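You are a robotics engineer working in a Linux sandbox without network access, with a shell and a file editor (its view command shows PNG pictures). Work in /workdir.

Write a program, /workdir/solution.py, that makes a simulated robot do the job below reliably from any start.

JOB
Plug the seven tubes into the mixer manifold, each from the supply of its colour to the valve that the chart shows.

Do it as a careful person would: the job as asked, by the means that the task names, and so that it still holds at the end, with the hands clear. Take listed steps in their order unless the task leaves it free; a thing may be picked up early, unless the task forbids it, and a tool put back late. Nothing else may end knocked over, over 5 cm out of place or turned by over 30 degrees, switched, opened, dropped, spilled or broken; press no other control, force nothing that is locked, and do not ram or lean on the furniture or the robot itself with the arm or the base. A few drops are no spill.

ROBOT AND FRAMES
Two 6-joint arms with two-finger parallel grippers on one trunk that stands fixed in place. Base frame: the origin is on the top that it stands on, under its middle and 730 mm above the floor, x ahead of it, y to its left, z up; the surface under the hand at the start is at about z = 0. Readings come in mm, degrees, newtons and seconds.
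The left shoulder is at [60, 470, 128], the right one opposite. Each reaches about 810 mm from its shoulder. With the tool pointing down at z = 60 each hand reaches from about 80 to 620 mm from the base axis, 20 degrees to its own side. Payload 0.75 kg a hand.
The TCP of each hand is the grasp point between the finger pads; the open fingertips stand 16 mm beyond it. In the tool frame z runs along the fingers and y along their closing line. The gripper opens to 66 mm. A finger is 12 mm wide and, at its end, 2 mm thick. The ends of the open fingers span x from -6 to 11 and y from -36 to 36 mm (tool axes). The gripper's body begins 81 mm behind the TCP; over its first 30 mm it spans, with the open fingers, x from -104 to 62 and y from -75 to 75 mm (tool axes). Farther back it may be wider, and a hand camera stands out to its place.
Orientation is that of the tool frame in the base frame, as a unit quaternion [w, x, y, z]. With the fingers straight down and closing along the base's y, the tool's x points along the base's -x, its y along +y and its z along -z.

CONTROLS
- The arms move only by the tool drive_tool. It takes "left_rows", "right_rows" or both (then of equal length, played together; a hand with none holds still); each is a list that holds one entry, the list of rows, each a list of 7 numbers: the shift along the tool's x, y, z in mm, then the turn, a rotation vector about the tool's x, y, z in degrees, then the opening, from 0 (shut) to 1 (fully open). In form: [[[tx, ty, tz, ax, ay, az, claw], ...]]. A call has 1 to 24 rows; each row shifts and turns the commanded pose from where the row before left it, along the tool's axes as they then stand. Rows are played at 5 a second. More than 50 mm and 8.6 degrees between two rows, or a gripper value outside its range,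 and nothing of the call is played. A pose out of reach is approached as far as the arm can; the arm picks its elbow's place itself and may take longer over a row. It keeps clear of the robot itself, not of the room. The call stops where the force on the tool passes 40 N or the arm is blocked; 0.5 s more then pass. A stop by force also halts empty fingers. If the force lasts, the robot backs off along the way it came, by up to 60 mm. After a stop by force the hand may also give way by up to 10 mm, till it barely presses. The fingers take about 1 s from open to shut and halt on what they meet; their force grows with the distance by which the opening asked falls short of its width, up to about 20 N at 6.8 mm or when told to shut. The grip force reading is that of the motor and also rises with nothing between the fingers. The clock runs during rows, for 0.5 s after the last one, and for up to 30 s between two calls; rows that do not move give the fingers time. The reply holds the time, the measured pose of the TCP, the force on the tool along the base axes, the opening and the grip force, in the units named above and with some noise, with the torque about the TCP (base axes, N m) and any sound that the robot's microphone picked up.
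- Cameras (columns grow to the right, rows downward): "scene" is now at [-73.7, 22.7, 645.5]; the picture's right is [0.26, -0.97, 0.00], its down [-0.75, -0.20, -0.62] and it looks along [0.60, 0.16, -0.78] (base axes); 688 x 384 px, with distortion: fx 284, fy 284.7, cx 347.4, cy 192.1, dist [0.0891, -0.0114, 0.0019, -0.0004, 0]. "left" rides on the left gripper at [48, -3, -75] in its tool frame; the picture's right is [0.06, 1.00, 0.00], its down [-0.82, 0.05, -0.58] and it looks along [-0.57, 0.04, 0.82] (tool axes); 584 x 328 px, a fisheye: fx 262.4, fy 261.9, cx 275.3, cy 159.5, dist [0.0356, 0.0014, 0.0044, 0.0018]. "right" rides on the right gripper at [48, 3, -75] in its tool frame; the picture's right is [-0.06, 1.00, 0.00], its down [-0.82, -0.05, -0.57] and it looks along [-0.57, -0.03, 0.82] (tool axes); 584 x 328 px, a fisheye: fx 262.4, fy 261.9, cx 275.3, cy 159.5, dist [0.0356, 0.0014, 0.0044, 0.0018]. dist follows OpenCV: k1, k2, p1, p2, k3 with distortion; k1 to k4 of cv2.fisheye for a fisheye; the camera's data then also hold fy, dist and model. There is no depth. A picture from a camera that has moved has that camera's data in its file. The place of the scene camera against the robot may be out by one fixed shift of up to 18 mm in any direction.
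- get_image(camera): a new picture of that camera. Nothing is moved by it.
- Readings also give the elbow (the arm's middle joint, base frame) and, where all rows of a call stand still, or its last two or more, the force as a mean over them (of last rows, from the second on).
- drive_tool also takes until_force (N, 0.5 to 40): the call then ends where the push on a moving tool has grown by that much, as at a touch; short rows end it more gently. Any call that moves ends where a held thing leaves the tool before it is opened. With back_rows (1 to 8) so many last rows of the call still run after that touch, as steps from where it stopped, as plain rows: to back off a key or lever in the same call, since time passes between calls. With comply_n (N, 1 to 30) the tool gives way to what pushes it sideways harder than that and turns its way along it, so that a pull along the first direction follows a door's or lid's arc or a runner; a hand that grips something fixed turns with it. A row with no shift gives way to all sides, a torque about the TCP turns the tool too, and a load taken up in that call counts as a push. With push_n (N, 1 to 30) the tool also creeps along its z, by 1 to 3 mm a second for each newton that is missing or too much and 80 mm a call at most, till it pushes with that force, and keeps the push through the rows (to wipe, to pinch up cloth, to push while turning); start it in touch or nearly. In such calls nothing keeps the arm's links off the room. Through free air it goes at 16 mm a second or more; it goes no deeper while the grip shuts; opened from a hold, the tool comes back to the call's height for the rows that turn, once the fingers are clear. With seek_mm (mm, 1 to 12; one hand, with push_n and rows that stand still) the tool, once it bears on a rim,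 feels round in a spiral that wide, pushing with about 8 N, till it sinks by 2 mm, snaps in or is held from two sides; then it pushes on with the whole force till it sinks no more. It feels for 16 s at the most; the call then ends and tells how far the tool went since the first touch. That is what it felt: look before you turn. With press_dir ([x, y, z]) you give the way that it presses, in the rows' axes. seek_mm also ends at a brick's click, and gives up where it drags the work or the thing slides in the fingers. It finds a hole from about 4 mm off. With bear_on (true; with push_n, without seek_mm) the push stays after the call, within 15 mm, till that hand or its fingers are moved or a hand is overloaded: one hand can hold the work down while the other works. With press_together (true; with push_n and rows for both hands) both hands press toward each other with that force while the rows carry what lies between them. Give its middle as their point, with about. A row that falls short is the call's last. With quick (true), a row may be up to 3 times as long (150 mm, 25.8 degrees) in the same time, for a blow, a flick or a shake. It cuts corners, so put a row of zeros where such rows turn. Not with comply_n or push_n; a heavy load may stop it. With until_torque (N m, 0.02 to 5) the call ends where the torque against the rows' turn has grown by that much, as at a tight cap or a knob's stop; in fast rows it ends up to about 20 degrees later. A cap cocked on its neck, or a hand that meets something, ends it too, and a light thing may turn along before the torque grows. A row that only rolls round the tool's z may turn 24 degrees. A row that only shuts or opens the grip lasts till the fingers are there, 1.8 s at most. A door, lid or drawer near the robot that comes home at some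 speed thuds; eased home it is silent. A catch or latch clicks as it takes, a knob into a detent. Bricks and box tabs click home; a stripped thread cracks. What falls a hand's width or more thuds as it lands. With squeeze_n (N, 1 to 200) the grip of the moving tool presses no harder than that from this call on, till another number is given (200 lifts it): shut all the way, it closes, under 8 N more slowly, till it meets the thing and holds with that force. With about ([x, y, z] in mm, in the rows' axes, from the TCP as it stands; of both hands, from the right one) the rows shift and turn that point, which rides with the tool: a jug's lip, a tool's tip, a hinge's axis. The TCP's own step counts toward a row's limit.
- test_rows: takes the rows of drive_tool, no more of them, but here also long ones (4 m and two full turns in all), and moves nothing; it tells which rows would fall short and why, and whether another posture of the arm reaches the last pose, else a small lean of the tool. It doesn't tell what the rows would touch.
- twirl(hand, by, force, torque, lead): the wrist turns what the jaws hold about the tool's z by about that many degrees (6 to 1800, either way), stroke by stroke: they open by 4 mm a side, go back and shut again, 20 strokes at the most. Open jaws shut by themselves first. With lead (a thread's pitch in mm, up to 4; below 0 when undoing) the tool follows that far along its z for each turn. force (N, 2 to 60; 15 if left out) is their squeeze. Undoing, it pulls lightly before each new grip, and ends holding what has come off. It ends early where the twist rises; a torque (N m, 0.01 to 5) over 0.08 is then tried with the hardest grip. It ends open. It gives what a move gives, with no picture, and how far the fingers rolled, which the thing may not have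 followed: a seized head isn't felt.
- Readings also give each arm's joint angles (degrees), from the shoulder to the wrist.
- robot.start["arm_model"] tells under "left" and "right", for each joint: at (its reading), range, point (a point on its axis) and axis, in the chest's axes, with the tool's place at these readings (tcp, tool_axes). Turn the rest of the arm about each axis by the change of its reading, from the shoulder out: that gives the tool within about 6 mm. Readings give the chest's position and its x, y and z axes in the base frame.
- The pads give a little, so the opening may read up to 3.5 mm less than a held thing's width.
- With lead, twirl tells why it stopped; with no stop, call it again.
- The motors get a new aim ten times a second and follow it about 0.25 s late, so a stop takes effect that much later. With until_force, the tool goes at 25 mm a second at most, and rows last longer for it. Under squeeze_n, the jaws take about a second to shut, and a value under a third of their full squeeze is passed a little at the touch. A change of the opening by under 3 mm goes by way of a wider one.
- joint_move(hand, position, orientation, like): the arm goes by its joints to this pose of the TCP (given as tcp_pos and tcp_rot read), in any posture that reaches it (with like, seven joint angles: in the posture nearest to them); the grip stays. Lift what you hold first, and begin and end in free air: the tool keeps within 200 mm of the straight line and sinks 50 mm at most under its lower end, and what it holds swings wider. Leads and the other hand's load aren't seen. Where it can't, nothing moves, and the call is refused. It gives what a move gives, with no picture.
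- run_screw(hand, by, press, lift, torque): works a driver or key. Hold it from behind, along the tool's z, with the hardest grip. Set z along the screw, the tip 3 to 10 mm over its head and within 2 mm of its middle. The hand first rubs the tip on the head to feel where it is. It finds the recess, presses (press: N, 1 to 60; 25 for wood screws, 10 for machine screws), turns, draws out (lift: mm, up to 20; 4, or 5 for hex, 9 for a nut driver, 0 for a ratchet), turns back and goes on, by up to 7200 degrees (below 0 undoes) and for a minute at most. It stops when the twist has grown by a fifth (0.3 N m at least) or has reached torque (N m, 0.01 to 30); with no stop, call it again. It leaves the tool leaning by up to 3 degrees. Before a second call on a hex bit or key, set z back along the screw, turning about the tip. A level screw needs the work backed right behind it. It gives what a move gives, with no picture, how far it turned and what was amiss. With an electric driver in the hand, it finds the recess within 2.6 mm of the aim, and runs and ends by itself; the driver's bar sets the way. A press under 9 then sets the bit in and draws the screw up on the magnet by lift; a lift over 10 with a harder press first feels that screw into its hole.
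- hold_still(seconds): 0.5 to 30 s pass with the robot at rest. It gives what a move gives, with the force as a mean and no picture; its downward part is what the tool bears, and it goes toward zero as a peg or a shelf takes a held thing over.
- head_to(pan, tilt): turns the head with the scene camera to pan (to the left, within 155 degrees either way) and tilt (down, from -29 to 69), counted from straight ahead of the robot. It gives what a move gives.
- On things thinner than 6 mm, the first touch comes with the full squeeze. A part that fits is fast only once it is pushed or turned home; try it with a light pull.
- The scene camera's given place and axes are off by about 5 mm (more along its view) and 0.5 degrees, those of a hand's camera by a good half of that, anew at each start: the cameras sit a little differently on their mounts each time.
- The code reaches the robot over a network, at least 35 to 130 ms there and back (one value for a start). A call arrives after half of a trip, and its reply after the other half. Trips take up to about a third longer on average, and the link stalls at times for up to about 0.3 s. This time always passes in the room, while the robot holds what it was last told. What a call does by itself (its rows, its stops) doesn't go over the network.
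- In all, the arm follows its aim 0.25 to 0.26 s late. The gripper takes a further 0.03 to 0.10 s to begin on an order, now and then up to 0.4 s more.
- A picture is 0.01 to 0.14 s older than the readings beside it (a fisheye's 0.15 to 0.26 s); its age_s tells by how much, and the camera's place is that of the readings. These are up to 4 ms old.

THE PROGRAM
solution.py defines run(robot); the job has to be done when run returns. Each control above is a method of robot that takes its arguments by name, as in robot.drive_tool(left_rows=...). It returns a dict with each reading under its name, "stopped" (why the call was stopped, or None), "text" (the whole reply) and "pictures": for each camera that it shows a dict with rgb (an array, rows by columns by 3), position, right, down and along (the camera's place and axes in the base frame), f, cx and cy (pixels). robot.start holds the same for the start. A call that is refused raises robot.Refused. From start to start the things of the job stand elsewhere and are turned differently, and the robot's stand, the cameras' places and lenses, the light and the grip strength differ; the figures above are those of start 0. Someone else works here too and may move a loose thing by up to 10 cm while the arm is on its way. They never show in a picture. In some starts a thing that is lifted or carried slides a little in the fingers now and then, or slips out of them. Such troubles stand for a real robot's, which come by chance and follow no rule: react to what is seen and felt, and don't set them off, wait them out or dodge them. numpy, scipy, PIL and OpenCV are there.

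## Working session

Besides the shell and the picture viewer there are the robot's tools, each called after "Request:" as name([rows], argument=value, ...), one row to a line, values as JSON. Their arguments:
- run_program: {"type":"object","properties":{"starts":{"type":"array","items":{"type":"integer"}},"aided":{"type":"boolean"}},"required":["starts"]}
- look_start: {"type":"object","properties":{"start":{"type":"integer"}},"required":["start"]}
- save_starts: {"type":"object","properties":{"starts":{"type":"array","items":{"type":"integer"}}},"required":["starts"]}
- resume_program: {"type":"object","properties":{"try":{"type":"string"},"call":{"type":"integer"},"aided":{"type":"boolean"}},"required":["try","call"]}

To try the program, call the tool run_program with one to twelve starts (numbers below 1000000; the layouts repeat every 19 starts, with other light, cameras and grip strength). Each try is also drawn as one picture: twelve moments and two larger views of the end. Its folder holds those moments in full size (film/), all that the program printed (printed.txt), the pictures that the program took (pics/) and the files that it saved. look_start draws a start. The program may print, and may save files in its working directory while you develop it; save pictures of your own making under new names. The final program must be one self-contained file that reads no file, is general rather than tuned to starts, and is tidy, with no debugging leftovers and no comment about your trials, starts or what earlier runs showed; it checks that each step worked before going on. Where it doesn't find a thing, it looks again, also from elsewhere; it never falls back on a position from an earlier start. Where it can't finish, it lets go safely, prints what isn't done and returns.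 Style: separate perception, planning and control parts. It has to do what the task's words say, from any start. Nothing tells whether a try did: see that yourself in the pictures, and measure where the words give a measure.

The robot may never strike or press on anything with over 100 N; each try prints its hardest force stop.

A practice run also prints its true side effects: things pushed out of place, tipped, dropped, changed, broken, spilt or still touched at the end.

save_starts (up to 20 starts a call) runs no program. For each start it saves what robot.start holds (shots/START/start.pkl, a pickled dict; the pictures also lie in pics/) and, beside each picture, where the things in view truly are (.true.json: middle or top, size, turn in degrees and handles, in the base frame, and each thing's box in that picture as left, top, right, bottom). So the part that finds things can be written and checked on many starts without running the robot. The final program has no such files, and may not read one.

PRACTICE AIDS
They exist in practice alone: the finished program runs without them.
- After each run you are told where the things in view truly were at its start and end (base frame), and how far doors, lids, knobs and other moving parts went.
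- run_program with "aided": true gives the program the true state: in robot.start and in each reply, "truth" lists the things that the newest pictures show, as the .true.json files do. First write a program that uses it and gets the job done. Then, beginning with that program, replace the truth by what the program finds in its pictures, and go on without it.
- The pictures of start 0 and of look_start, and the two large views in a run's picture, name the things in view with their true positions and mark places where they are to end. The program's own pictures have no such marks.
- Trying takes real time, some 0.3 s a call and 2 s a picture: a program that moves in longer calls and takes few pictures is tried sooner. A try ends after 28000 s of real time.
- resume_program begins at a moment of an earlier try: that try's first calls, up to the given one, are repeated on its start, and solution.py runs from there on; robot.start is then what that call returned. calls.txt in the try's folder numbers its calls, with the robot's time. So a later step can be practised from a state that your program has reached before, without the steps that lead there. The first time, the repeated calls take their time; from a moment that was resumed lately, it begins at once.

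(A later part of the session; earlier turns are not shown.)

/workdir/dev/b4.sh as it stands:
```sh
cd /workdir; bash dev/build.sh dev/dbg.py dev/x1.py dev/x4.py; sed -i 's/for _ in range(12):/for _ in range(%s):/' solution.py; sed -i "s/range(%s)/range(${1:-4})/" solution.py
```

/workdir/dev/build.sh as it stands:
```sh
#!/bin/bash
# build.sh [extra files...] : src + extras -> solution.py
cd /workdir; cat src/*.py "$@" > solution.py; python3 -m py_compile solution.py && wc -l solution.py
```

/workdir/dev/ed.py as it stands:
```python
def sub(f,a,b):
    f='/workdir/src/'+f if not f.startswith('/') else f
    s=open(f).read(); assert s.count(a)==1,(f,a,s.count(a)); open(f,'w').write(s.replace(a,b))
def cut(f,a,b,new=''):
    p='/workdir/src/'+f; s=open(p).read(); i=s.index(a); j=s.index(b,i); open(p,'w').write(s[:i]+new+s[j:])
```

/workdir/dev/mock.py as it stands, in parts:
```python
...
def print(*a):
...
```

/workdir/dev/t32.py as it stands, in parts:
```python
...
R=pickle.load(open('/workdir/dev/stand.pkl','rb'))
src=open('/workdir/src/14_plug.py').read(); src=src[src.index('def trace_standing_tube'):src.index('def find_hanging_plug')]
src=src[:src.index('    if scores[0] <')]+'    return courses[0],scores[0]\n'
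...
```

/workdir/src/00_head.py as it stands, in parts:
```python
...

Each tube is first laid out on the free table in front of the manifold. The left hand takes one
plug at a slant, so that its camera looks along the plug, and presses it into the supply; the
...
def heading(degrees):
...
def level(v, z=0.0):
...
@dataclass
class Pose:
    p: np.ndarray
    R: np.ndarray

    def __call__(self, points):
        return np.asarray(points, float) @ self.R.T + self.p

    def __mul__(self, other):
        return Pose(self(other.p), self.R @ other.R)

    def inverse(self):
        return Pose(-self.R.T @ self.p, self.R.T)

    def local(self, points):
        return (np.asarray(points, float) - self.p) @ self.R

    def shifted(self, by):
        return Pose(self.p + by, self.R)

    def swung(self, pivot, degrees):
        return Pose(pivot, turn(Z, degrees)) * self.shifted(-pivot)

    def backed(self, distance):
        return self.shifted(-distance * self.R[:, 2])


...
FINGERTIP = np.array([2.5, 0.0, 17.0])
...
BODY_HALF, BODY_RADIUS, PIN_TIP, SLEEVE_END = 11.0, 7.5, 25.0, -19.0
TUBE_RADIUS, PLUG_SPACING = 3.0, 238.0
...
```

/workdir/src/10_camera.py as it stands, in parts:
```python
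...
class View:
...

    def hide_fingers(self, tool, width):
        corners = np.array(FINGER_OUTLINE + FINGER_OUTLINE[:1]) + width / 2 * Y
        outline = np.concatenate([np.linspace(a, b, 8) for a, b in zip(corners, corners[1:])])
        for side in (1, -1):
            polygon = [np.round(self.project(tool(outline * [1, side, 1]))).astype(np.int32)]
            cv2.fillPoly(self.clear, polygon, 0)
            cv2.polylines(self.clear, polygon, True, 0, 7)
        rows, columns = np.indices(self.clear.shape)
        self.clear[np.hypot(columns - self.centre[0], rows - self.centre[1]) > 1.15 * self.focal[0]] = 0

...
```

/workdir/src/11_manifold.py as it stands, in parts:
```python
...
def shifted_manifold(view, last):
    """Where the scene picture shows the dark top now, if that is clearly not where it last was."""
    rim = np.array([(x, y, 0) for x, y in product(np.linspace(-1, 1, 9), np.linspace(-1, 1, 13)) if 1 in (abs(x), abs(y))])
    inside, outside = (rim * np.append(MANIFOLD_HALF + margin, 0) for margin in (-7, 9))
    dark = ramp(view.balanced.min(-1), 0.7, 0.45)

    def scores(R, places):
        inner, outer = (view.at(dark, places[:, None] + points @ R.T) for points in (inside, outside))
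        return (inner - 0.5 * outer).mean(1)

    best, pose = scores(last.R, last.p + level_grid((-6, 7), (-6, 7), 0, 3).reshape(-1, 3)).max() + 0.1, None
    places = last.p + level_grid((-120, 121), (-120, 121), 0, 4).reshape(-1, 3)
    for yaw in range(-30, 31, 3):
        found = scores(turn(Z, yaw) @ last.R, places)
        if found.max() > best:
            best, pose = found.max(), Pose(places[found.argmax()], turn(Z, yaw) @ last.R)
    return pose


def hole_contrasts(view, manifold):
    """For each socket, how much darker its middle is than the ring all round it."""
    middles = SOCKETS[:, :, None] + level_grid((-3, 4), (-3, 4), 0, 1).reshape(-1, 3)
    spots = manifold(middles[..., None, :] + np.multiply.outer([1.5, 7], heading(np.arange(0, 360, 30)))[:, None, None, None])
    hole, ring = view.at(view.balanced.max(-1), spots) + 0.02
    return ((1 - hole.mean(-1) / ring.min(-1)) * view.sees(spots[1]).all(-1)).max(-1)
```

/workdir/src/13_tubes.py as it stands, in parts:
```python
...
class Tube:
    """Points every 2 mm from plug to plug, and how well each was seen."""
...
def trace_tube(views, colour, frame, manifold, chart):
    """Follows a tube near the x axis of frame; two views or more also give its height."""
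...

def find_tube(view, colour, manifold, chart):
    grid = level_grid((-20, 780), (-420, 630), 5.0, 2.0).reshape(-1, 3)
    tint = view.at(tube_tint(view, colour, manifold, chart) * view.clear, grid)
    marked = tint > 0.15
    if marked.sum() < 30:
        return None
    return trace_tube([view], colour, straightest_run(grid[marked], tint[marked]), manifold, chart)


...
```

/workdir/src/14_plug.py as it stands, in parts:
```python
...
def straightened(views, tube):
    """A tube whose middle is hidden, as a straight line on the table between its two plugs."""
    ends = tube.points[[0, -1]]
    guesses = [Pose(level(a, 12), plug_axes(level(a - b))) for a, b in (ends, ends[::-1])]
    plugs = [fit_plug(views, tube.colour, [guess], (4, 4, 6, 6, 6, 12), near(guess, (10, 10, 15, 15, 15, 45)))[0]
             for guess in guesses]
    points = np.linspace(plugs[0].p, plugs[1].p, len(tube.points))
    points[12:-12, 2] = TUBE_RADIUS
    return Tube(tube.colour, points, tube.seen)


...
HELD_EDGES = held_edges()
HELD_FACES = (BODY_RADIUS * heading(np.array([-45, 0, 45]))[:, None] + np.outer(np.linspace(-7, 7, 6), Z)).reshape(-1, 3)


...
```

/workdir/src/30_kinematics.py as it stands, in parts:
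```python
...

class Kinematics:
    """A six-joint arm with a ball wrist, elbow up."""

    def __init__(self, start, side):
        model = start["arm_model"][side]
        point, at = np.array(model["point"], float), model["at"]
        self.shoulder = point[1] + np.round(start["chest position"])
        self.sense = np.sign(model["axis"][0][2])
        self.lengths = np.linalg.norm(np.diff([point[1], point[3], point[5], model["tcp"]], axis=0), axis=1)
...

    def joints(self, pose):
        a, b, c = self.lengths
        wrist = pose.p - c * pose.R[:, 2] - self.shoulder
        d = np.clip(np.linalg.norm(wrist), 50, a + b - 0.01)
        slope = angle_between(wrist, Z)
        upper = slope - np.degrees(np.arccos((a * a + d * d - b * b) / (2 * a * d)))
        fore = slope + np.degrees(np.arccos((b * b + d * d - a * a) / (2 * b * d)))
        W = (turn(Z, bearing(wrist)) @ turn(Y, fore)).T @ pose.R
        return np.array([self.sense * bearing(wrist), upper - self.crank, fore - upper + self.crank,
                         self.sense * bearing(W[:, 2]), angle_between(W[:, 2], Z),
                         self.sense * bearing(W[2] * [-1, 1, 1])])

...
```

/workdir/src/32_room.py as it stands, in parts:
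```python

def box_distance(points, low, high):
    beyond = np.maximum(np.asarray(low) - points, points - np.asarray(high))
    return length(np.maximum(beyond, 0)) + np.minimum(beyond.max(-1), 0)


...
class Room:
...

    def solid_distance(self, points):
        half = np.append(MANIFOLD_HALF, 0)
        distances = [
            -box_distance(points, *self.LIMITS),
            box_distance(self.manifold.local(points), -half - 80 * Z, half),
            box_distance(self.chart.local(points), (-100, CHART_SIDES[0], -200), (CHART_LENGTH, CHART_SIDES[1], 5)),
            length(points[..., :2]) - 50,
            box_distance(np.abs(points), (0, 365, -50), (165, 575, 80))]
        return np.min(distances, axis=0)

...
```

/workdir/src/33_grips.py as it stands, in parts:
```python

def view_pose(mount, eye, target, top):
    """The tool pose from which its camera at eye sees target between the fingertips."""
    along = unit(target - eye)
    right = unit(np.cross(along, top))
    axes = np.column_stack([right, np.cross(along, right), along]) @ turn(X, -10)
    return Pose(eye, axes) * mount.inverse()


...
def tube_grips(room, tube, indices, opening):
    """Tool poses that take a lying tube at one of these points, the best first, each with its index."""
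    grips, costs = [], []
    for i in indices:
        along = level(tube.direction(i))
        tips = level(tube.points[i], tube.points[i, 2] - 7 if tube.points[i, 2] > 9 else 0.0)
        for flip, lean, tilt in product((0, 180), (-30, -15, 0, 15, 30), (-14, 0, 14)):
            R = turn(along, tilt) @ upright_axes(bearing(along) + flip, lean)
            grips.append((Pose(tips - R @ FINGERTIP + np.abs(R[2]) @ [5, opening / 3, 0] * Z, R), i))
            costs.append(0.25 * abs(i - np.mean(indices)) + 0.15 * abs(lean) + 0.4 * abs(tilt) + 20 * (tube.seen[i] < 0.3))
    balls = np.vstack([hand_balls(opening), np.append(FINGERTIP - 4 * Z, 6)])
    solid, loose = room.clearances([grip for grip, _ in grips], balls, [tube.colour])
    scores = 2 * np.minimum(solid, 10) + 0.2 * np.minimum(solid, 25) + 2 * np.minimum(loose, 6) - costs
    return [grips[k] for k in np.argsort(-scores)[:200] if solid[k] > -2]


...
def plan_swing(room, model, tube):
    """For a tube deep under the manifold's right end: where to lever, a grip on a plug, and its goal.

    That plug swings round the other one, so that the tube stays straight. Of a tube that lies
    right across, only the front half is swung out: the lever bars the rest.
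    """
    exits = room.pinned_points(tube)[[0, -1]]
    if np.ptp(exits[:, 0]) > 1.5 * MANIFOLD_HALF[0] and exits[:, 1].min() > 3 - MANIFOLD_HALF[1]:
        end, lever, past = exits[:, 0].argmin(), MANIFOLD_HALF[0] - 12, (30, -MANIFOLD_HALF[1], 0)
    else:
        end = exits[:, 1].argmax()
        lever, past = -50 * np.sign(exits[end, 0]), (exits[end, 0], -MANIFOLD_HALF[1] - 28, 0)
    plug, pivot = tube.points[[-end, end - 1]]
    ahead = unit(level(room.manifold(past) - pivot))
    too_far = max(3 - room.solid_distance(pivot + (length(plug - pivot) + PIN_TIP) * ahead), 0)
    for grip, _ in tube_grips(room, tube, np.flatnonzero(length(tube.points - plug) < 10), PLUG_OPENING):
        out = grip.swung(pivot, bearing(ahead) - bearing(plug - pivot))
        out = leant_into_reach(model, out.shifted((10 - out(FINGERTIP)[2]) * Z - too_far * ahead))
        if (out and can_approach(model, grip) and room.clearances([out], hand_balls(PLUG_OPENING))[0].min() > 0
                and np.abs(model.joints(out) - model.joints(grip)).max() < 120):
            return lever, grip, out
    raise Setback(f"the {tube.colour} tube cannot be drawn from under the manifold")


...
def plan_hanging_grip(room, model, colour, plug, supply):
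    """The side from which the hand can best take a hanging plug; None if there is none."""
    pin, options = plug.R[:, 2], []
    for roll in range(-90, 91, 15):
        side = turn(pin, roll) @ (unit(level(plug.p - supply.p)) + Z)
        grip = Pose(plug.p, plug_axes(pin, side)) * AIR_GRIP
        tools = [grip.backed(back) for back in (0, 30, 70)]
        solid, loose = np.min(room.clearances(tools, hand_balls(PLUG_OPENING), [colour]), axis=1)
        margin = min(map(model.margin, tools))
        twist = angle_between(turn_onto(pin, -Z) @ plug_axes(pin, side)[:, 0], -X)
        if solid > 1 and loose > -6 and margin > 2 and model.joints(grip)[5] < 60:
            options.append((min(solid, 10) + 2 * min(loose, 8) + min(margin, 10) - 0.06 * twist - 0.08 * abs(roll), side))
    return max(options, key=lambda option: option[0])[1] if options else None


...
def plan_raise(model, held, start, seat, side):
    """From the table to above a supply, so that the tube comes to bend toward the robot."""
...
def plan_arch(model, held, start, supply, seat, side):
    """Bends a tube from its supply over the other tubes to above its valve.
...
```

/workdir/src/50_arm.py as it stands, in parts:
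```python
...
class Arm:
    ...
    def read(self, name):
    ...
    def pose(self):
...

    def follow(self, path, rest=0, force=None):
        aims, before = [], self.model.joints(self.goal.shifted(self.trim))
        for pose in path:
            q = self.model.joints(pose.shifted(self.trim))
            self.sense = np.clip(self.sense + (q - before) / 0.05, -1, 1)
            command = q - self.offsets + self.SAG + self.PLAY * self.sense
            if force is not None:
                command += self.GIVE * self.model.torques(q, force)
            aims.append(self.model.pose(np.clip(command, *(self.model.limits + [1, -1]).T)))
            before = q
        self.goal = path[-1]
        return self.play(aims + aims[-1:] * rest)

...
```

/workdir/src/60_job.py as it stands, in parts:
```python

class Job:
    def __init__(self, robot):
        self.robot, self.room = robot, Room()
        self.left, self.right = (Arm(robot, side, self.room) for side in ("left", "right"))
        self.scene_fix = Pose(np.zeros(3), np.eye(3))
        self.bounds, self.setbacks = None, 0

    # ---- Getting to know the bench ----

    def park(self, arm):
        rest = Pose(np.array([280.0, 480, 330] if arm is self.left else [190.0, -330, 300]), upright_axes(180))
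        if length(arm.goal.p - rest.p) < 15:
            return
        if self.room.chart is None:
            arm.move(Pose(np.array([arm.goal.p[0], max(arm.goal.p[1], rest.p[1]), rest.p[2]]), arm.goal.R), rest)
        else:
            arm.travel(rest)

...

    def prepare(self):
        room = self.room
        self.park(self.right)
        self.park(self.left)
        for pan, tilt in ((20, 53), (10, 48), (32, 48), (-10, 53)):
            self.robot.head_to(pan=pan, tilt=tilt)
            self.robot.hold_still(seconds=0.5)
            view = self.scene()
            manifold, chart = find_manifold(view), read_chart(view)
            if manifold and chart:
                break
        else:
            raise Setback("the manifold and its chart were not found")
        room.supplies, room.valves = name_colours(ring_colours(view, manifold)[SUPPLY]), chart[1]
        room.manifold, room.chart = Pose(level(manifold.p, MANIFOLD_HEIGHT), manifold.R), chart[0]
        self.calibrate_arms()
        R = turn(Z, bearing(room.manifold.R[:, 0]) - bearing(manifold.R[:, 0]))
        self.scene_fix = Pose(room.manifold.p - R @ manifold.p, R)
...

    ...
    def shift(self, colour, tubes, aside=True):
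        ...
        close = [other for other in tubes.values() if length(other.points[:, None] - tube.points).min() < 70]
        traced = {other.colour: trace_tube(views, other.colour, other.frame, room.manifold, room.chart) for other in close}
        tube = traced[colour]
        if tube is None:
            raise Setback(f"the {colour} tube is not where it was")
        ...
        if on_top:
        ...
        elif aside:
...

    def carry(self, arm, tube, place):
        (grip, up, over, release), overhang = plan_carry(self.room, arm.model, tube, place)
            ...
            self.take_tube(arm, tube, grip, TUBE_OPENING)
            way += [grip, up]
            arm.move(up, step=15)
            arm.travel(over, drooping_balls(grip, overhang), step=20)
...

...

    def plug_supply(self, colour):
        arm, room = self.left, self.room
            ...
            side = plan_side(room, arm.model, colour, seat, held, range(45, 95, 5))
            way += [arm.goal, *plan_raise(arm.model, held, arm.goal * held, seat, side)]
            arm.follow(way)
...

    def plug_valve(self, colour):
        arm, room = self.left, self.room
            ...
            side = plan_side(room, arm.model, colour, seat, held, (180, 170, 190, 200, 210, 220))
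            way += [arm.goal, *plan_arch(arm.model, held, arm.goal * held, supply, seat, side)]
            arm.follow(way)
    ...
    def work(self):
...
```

```bash
cd /workdir && python3 - <<'E'
exec(open('dev/ed.py').read())
sub('14_plug.py','''    points = np.linspace(plugs[0].p, plugs[1].p, len(tube.points))
    points[12:-12, 2] = TUBE_RADIUS
    return Tube(tube.colour, points, tube.seen)
''','''    return Tube(tube.colour, level(np.linspace(plugs[0].p, plugs[1].p, len(tube.points)), TUBE_RADIUS), tube.seen)
''')
sub('33_grips.py','(10 - out(FINGERTIP)[2])','(6 - out(FINGERTIP)[2])')
sub('11_manifold.py','''    rim = np.array([(x, y, 0) for x, y in product(np.linspace(-1, 1, 9), np.linspace(-1, 1, 13)) if 1 in (abs(x), abs(y))])
''','''    rim = np.array([(x, y, 0) for x, y in product(np.linspace(-1, 1, 9), np.linspace(-1, 1, 13))
                    if 1 in (abs(x), abs(y))])
''')
sub('11_manifold.py','''    spots = manifold(middles[..., None, :] + np.multiply.outer([1.5, 7], heading(np.arange(0, 360, 30)))[:, None, None, None])
''','''    circles = np.multiply.outer([1.5, 7], heading(np.arange(0, 360, 30)))
    spots = manifold(middles[..., None, :] + circles[:, None, None, None])
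''')
sub('14_plug.py','''HELD_FACES = (BODY_RADIUS * heading(np.array([-45, 0, 45]))[:, None] + np.outer(np.linspace(-7, 7, 6), Z)).reshape(-1, 3)
''','''HELD_FACES = np.array([BODY_RADIUS * heading(angle) + z * Z for angle in (-45, 0, 45) for z in np.linspace(-7, 7, 6)])
''')
sub('33_grips.py','''            costs.append(0.25 * abs(i - np.mean(indices)) + 0.15 * abs(lean) + 0.4 * abs(tilt) + 20 * (tube.seen[i] < 0.3))
''','''            costs.append(0.25 * abs(i - np.mean(indices)) + 0.15 * abs(lean) + 0.4 * abs(tilt)
                         + 20 * (tube.seen[i] < 0.3))
''')
sub('33_grips.py','''            options.append((min(solid, 10) + 2 * min(loose, 8) + min(margin, 10) - 0.06 * twist - 0.08 * abs(roll), side))
''','''            score = min(solid, 10) + 2 * min(loose, 8) + min(margin, 10) - 0.06 * twist - 0.08 * abs(roll)
            options.append((score, side))
''')
sub('60_job.py','''        traced = {other.colour: trace_tube(views, other.colour, other.frame, room.manifold, room.chart) for other in close}
''','''        traced = {other.colour: trace_tube(views, other.colour, other.frame, room.manifold, room.chart)
                  for other in close}
''')
cut('00_head.py','Each tube is first','"""\nimport','''Both arms are first measured against the manifold with their cameras. Tubes that lie on the
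manifold are put aside, and those under it are freed. Each tube is then laid out on the free table
in front of the manifold. The left hand takes one plug at a slant, so that its camera looks along
the plug, and presses it into the supply till it clicks; the other plug then hangs toward the
robot, where it is taken in the same way and pressed into the valve. A last look checks that no
socket is open. Lengths are in mm and angles in degrees.
''')
E
head -12 src/00_head.py; bash dev/b4.sh 4
```

```text
"""Plugs seven tubes into the mixer manifold as its chart shows.

Both arms are first measured against the manifold with their cameras. Tubes that lie on the
manifold are put aside, and those under it are freed. Each tube is then laid out on the free table
in front of the manifold. The left hand takes one plug at a slant, so that its camera looks along
the plug, and presses it into the supply till it clicks; the other plug then hangs toward the
robot, where it is taken in the same way and pressed into the valve. A last look checks that no
socket is open. Lengths are in mm and angles in degrees.
"""
import contextlib
import copy
import re
1946 solution.py
```

Request:
run_program(starts=[122,160,84,27], aided=true)

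```text
start 122: the program ran to its end; ended at 211 s after 122 calls; force stops 0; side effects: none; picture: runs/045_start122/film.png
truly, at the start (base frame, mm): brown tube middle [220.0, 338.0, 6.0]; brown plug middle [109.0, 288.0, 7.0], turned 114.0 degrees; brown plug middle [331.0, 388.0, 8.0], turned 115.0 degrees; white tube middle [267.0, -118.0, 6.0]; white plug middle [160.0, -176.0, 7.0], turned 118.0 degrees; white plug middle [374.0, -58.0, 8.0], turned 120.0 degrees; yellow tube middle [409.0, 530.0, 5.0]; yellow plug middle [287.0, 522.0, 7.0], turned 94.0 degrees; yellow plug middle [531.0, 538.0, 7.0], turned 94.0 degrees; green tube middle [329.0, 115.0, 6.0]; green plug middle [207.0, 115.0, 21.0], turned 89.0 degrees; green plug middle [453.0, 115.0, 18.0], turned 94.0 degrees; orange tube middle [315.0, 374.0, 5.0]; orange plug middle [193.0, 379.0, 7.0], turned 88.0 degrees; orange plug middle [437.0, 369.0, 7.0], turned 88.0 degrees; blue tube middle [331.0, -79.0, 5.0]
truly, at the end (base frame, mm): brown tube middle [220.0, 338.0, 6.0]; brown plug middle [109.0, 288.0, 7.0], turned 114.0 degrees; brown plug middle [331.0, 388.0, 8.0], turned 115.0 degrees; white tube middle [267.0, -118.0, 6.0]; white plug middle [160.0, -177.0, 7.0], turned 119.0 degrees; white plug middle [373.0, -59.0, 8.0], turned 120.0 degrees; yellow tube middle [409.0, 530.0, 5.0]; yellow plug middle [287.0, 522.0, 7.0], turned 94.0 degrees; yellow plug middle [531.0, 538.0, 7.0], turned 94.0 degrees; green tube middle [358.0, -3.0, 6.0]; green plug middle [250.0, -58.0, 12.0], turned 115.0 degrees; green plug middle [472.0, 39.0, 8.0], turned 109.0 degrees; orange tube middle [315.0, 374.0, 5.0]; orange plug middle [193.0, 379.0, 7.0], turned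 88.0 degrees; orange plug middle [437.0, 369.0, 7.0], turned 88.0 degrees; blue tube middle [329.0, -85.0, 5.0]

start 160: the program ran to its end; ended at 205 s after 121 calls; force stops 0; side effects: none; picture: runs/045_start160/film.png
truly, at the start (base frame, mm): brown tube middle [220.0, 338.0, 6.0]; brown plug middle [109.0, 288.0, 7.0], turned 114.0 degrees; brown plug middle [331.0, 388.0, 8.0], turned 115.0 degrees; white tube middle [267.0, -118.0, 6.0]; white plug middle [160.0, -176.0, 7.0], turned 118.0 degrees; white plug middle [374.0, -58.0, 8.0], turned 120.0 degrees; yellow tube middle [409.0, 530.0, 5.0]; yellow plug middle [287.0, 522.0, 7.0], turned 94.0 degrees; yellow plug middle [531.0, 538.0, 7.0], turned 94.0 degrees; green tube middle [329.0, 115.0, 6.0]; green plug middle [207.0, 115.0, 21.0], turned 89.0 degrees; green plug middle [453.0, 115.0, 18.0], turned 94.0 degrees; orange tube middle [315.0, 374.0, 5.0]; orange plug middle [193.0, 379.0, 7.0], turned 88.0 degrees; orange plug middle [437.0, 369.0, 7.0], turned 88.0 degrees; blue tube middle [331.0, -79.0, 5.0]
truly, at the end (base frame, mm): brown tube middle [220.0, 338.0, 6.0]; brown plug middle [109.0, 288.0, 7.0], turned 114.0 degrees; brown plug middle [331.0, 388.0, 8.0], turned 115.0 degrees; white tube middle [268.0, -118.0, 6.0]; white plug middle [160.0, -176.0, 7.0], turned 118.0 degrees; white plug middle [374.0, -58.0, 8.0], turned 120.0 degrees; yellow tube middle [409.0, 530.0, 5.0]; yellow plug middle [287.0, 522.0, 7.0], turned 94.0 degrees; yellow plug middle [531.0, 538.0, 7.0], turned 94.0 degrees; green tube middle [356.0, 0.0, 5.0]; green plug middle [241.0, -40.0, 8.0], turned 109.0 degrees; green plug middle [471.0, 40.0, 8.0], turned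 109.0 degrees; orange tube middle [315.0, 374.0, 5.0]; orange plug middle [193.0, 379.0, 7.0], turned 88.0 degrees; orange plug middle [437.0, 369.0, 7.0], turned 88.0 degrees; blue tube middle [329.0, -84.0, 5.0]

start 84: the program ran to its end; ended at 216 s after 135 calls; force stops 0; side effects: none; picture: runs/045_start84/film.png
truly, at the start (base frame, mm): brown tube middle [220.0, 338.0, 6.0]; brown plug middle [109.0, 288.0, 7.0], turned 114.0 degrees; brown plug middle [331.0, 388.0, 8.0], turned 115.0 degrees; white tube middle [267.0, -118.0, 6.0]; white plug middle [160.0, -176.0, 7.0], turned 118.0 degrees; white plug middle [374.0, -58.0, 8.0], turned 120.0 degrees; yellow tube middle [409.0, 530.0, 5.0]; yellow plug middle [287.0, 522.0, 7.0], turned 94.0 degrees; yellow plug middle [531.0, 538.0, 7.0], turned 94.0 degrees; green tube middle [329.0, 115.0, 6.0]; green plug middle [207.0, 115.0, 21.0], turned 89.0 degrees; green plug middle [453.0, 115.0, 18.0], turned 94.0 degrees; orange tube middle [315.0, 374.0, 5.0]; orange plug middle [193.0, 379.0, 7.0], turned 88.0 degrees; orange plug middle [437.0, 369.0, 7.0], turned 88.0 degrees; blue tube middle [331.0, -79.0, 5.0]
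truly, at the end (base frame, mm): brown tube middle [220.0, 338.0, 6.0]; brown plug middle [109.0, 288.0, 7.0], turned 114.0 degrees; brown plug middle [331.0, 388.0, 8.0], turned 115.0 degrees; white tube middle [266.0, -122.0, 7.0]; white plug middle [159.0, -180.0, 7.0], turned 117.0 degrees; white plug middle [375.0, -68.0, 8.0], turned 116.0 degrees; yellow tube middle [409.0, 530.0, 5.0]; yellow plug middle [287.0, 522.0, 7.0], turned 94.0 degrees; yellow plug middle [531.0, 538.0, 7.0], turned 94.0 degrees; green tube middle [356.0, -7.0, 6.0]; green plug middle [250.0, -66.0, 17.0], turned 113.0 degrees; green plug middle [468.0, 40.0, 8.0], turned 113.0 degrees; orange tube middle [315.0, 374.0, 5.0]; orange plug middle [193.0, 379.0, 7.0], turned 88.0 degrees; orange plug middle [437.0, 369.0, 7.0], turned 88.0 degrees; blue tube middle [330.0, -89.0, 5.0]

start 27: the program ran to its end; ended at 213 s after 134 calls; force stops 0; side effects: none; picture: runs/045_start27/film.png
truly, at the start (base frame, mm): brown tube middle [220.0, 338.0, 6.0]; brown plug middle [109.0, 288.0, 7.0], turned 114.0 degrees; brown plug middle [331.0, 388.0, 8.0], turned 115.0 degrees; white tube middle [267.0, -118.0, 6.0]; white plug middle [160.0, -176.0, 7.0], turned 118.0 degrees; white plug middle [374.0, -58.0, 8.0], turned 120.0 degrees; yellow tube middle [409.0, 530.0, 5.0]; yellow plug middle [287.0, 522.0, 7.0], turned 94.0 degrees; yellow plug middle [531.0, 538.0, 7.0], turned 94.0 degrees; green tube middle [329.0, 115.0, 6.0]; green plug middle [207.0, 115.0, 21.0], turned 89.0 degrees; green plug middle [453.0, 115.0, 18.0], turned 94.0 degrees; orange tube middle [315.0, 374.0, 5.0]; orange plug middle [193.0, 379.0, 7.0], turned 88.0 degrees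; orange plug middle [437.0, 369.0, 7.0], turned 88.0 degrees; blue tube middle [331.0, -79.0, 5.0]
truly, at the end (base frame, mm): brown tube middle [220.0, 338.0, 6.0]; brown plug middle [109.0, 288.0, 7.0], turned 114.0 degrees; brown plug middle [331.0, 388.0, 8.0], turned 115.0 degrees; white tube middle [268.0, -109.0, 6.0]; white plug middle [160.0, -167.0, 7.0], turned 119.0 degrees; white plug middle [378.0, -56.0, 8.0], turned 116.0 degrees; yellow tube middle [409.0, 530.0, 5.0]; yellow plug middle [287.0, 522.0, 7.0], turned 94.0 degrees; yellow plug middle [531.0, 538.0, 7.0], turned 94.0 degrees; green tube middle [373.0, -32.0, 8.0]; green plug middle [280.0, -110.0, 15.0], turned 133.0 degrees; green plug middle [474.0, 37.0, 8.0], turned 118.0 degrees; orange tube middle [315.0, 374.0, 5.0]; orange plug middle [193.0, 379.0, 7.0], turned 88.0 degrees; orange plug middle [437.0, 369.0, 7.0], turned 88.0 degrees; blue tube middle [333.0, -82.0, 5.0]
```

```bash
cd /workdir && for d in runs/045_*; do echo == $d; grep -e plan_swing -e SETBACK -e heard $d/printed.txt | uniq | cut -c1-170 | head -14; done
```

```text
== runs/045_start122
[40 77] plan_swing green lever 62.0 grip [227.  112.9  17. ] out [267.3 -17.6  23. ]
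[79 142] plan_swing green lever -50.0 grip [445.2 114.7  17. ] out [467.2  39.9  22.5]
== runs/045_start160
[40 75] plan_swing green lever 62.0 grip [224.  112.8  17. ] out [263.8 -18.3  23. ]
[81 140] plan_swing green lever -50.0 grip [449.2 115.7  17. ] out [471.   40.8  22.5]
== runs/045_start27
[40 75] plan_swing green lever 62.0 grip [226.4 113.   17. ] out [265.6 -17.4  23. ]
[86 142] plan_swing green lever -50.0 grip [446.7 121.1  17. ] out [469.8  41.1  22.5]
[128 204] heard: thud
== runs/045_start84
[40 76] plan_swing green lever 62.0 grip [223.7 112.8  17. ] out [263.7 -19.3  23. ]
[90 147] plan_swing green lever -50.0 grip [448.2 112.1  17. ] out [469.5  42.6  22.6]
```

```bash
cd /workdir && bash dev/build.sh && python3 - <<'E'
import ast,re,collections
s=open('solution.py').read(); t=ast.parse(s)
use=collections.Counter()
for n in ast.walk(t):
    if isinstance(n,ast.Name) and isinstance(n.ctx,ast.Load): use[n.id]+=1
    if isinstance(n,ast.Attribute) and isinstance(n.ctx,ast.Load): use[n.attr]+=1
for n in ast.walk(t):
    if isinstance(n,(ast.FunctionDef,ast.ClassDef)):
        if not use[n.name]: print('unused',n.name)
    if isinstance(n,(ast.Import,ast.ImportFrom)):
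        for a in n.names:
            if not use[a.asname or a.name]: print('import',a.name)
    if isinstance(n,ast.FunctionDef):
        ld={x.id for x in ast.walk(n) if isinstance(x,ast.Name) and isinstance(x.ctx,ast.Load)}
        st={x.id for x in ast.walk(n) if isinstance(x,ast.Name) and isinstance(x.ctx,ast.Store)}|{a.arg for a in n.args.args}
        if st-ld-{'_','self'}: print('local',n.name,st-ld-{'_','self'})
for n in t.body:
    if isinstance(n,ast.Assign):
        for x in ast.walk(n.targets[0]):
            if isinstance(x,ast.Name) and not use[x.id]: print('const',x.id)
print([ (n.name,n.end_lineno-n.lineno) for n in ast.walk(t) if isinstance(n,(ast.FunctionDef,ast.ClassDef)) and not ast.get_docstring(n) and n.end_lineno-n.lineno>5])
print(max(map(len,s.split('\n'))))
E
grep -n '#' solution.py | grep -v '====' 
```

```text
1849 solution.py
unused run
unused __call__
unused __mul__
unused __init__
unused __init__
unused __init__
unused __init__
unused __init__
local carry {'way'}
[('Pose', 23), ('find_tube', 6), ('Job', 477), ('__init__', 8), ('project', 16), ('hide_fingers', 8), ('best', 8), ('__init__', 8), ('joints', 10), ('solid_distance', 8), ('tube_distance', 6), ('score', 6), ('__init__', 7), ('follow', 11), ('park', 7), ('prepare', 19), ('sight_manifold', 6), ('carry', 11), ('swing_out', 6), ('take_tube', 10), ('plug_supply', 17), ('plug_valve', 15), ('connect', 8), ('work', 8), ('enter', 6), ('clicks_in', 6)]
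120
25:# Geometry
114:# The things of the job
117:# Manifold frame: origin in the middle of its top, x from the valves to the supplies.
126:# A finger as its camera sees it, in the tool frame, with y counted from the pad.
132:# Chart frame: origin on the table under the fourth disc, x up the sheet.
136:# Colours relative to the grey of the table.
142:# A plug's frame: origin in the middle of its eight-sided body, z toward the pin, y across flats.
149:# Perception
241:        # Brown has the hue of orange and brass that of yellow; both are duller.
261:# ---- The manifold ----
404:# ---- The chart ----
436:# ---- Loose tubes ----
503:    # The best smooth path through the cells, by dynamic programming.
519:    # The tube is the stretch of that path that has a plug's width at both ends.
549:# ---- Plugs ----
742:# Planning
1244:# Control
1250:    # Degrees by which a joint's command must lead: for weight, for friction, and for each N m.
1371:    # ---- Getting to know the bench ----
1516:    # ---- Laying a tube out ----
1661:    # ---- Plugging ----
1794:    # ---- The whole job ----
```

```bash
cd /workdir && python3 - <<'E'
exec(open('dev/ed.py').read())
def doc(f,head,text,ind=4):
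    sub(f,head+'\n',head+'\n'+' '*ind+'"""'+text+'"""\n')
doc('00_head.py','class Pose:','A frame: its origin and its axes as columns. Calling it places points that are given in it.')
doc('13_tubes.py','def find_tube(view, colour, manifold, chart):','Searches the whole table for the tube of this colour; None if the picture does not show it.')
doc('10_camera.py','    def hide_fingers(self, tool, width):',"Marks the fingers and the rim of the lens as showing nothing of the bench.",8)
doc('30_kinematics.py','    def joints(self, pose):','The six joint angles that bring the tool to this pose.',8)
doc('32_room.py','    def solid_distance(self, points):',"Distance from the walls, the manifold, the chart and the robot's stands.",8)
doc('50_arm.py','    def follow(self, path, rest=0, force=None):','Goes through these true poses, exerting force if given, and stays for rest rows.',8)
sub('60_job.py','class Job:\n','class Job:\n    """The steps of the job; each checks its outcome and raises Setback where it did not work."""\n\n')
doc('60_job.py','    def park(self, arm):',"Brings the hand up, out of the scene camera's view of the work.",8)
doc('60_job.py','    def prepare(self):','Finds the manifold, reads the chart and measures the arms.',8)
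doc('60_job.py','    def carry(self, arm, tube, place):','Lifts a loose tube clear of everything and sets it down at place.',8)
doc('60_job.py','    def plug_supply(self, colour):','Lays the tube out and puts its first plug into the supply of its colour.',8)
doc('60_job.py','    def plug_valve(self, colour):','Puts the free plug of a tube that stands in its supply into its valve.',8)
sub('30_kinematics.py','class Kinematics:','# ---- The arms ----\n\nclass Kinematics:')
sub('32_room.py','def box_distance(','# ---- Free space and paths ----\n\ndef box_distance(')
sub('33_grips.py','def view_pose(','# ---- Views, grips and places ----\n\ndef view_pose(')
sub('60_job.py','            way += [grip, up]\n','            way.extend([grip, up])\n')
sub('60_job.py','way += [arm.goal, *plan_raise(arm.model, held, arm.goal * held, seat, side)]','way.extend([arm.goal, *plan_raise(arm.model, held, arm.goal * held, seat, side)])')
sub('60_job.py','way += [arm.goal, *plan_arch(arm.model, held, arm.goal * held, supply, seat, side)]','way.extend([arm.goal, *plan_arch(arm.model, held, arm.goal * held, supply, seat, side)])')
E
bash dev/build.sh; cp -r src keep/src_046; python3 -c "
print([s%19 for s in (190, 381, 573, 764, 956, 1147, 1339, 1530, 1721, 1912, 2105, 2296)])
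L=[2,5,8,13,14,17,18,0,3,7,11,16]
print([19*(160+37*i)+l for i,l in enumerate(L)])"
```

```text
1868 solution.py
[0, 1, 3, 4, 6, 7, 9, 10, 11, 12, 15, 16]
[3042, 3748, 4454, 5162, 5866, 6572, 7276, 7961, 8667, 9374, 10081, 10789]
```

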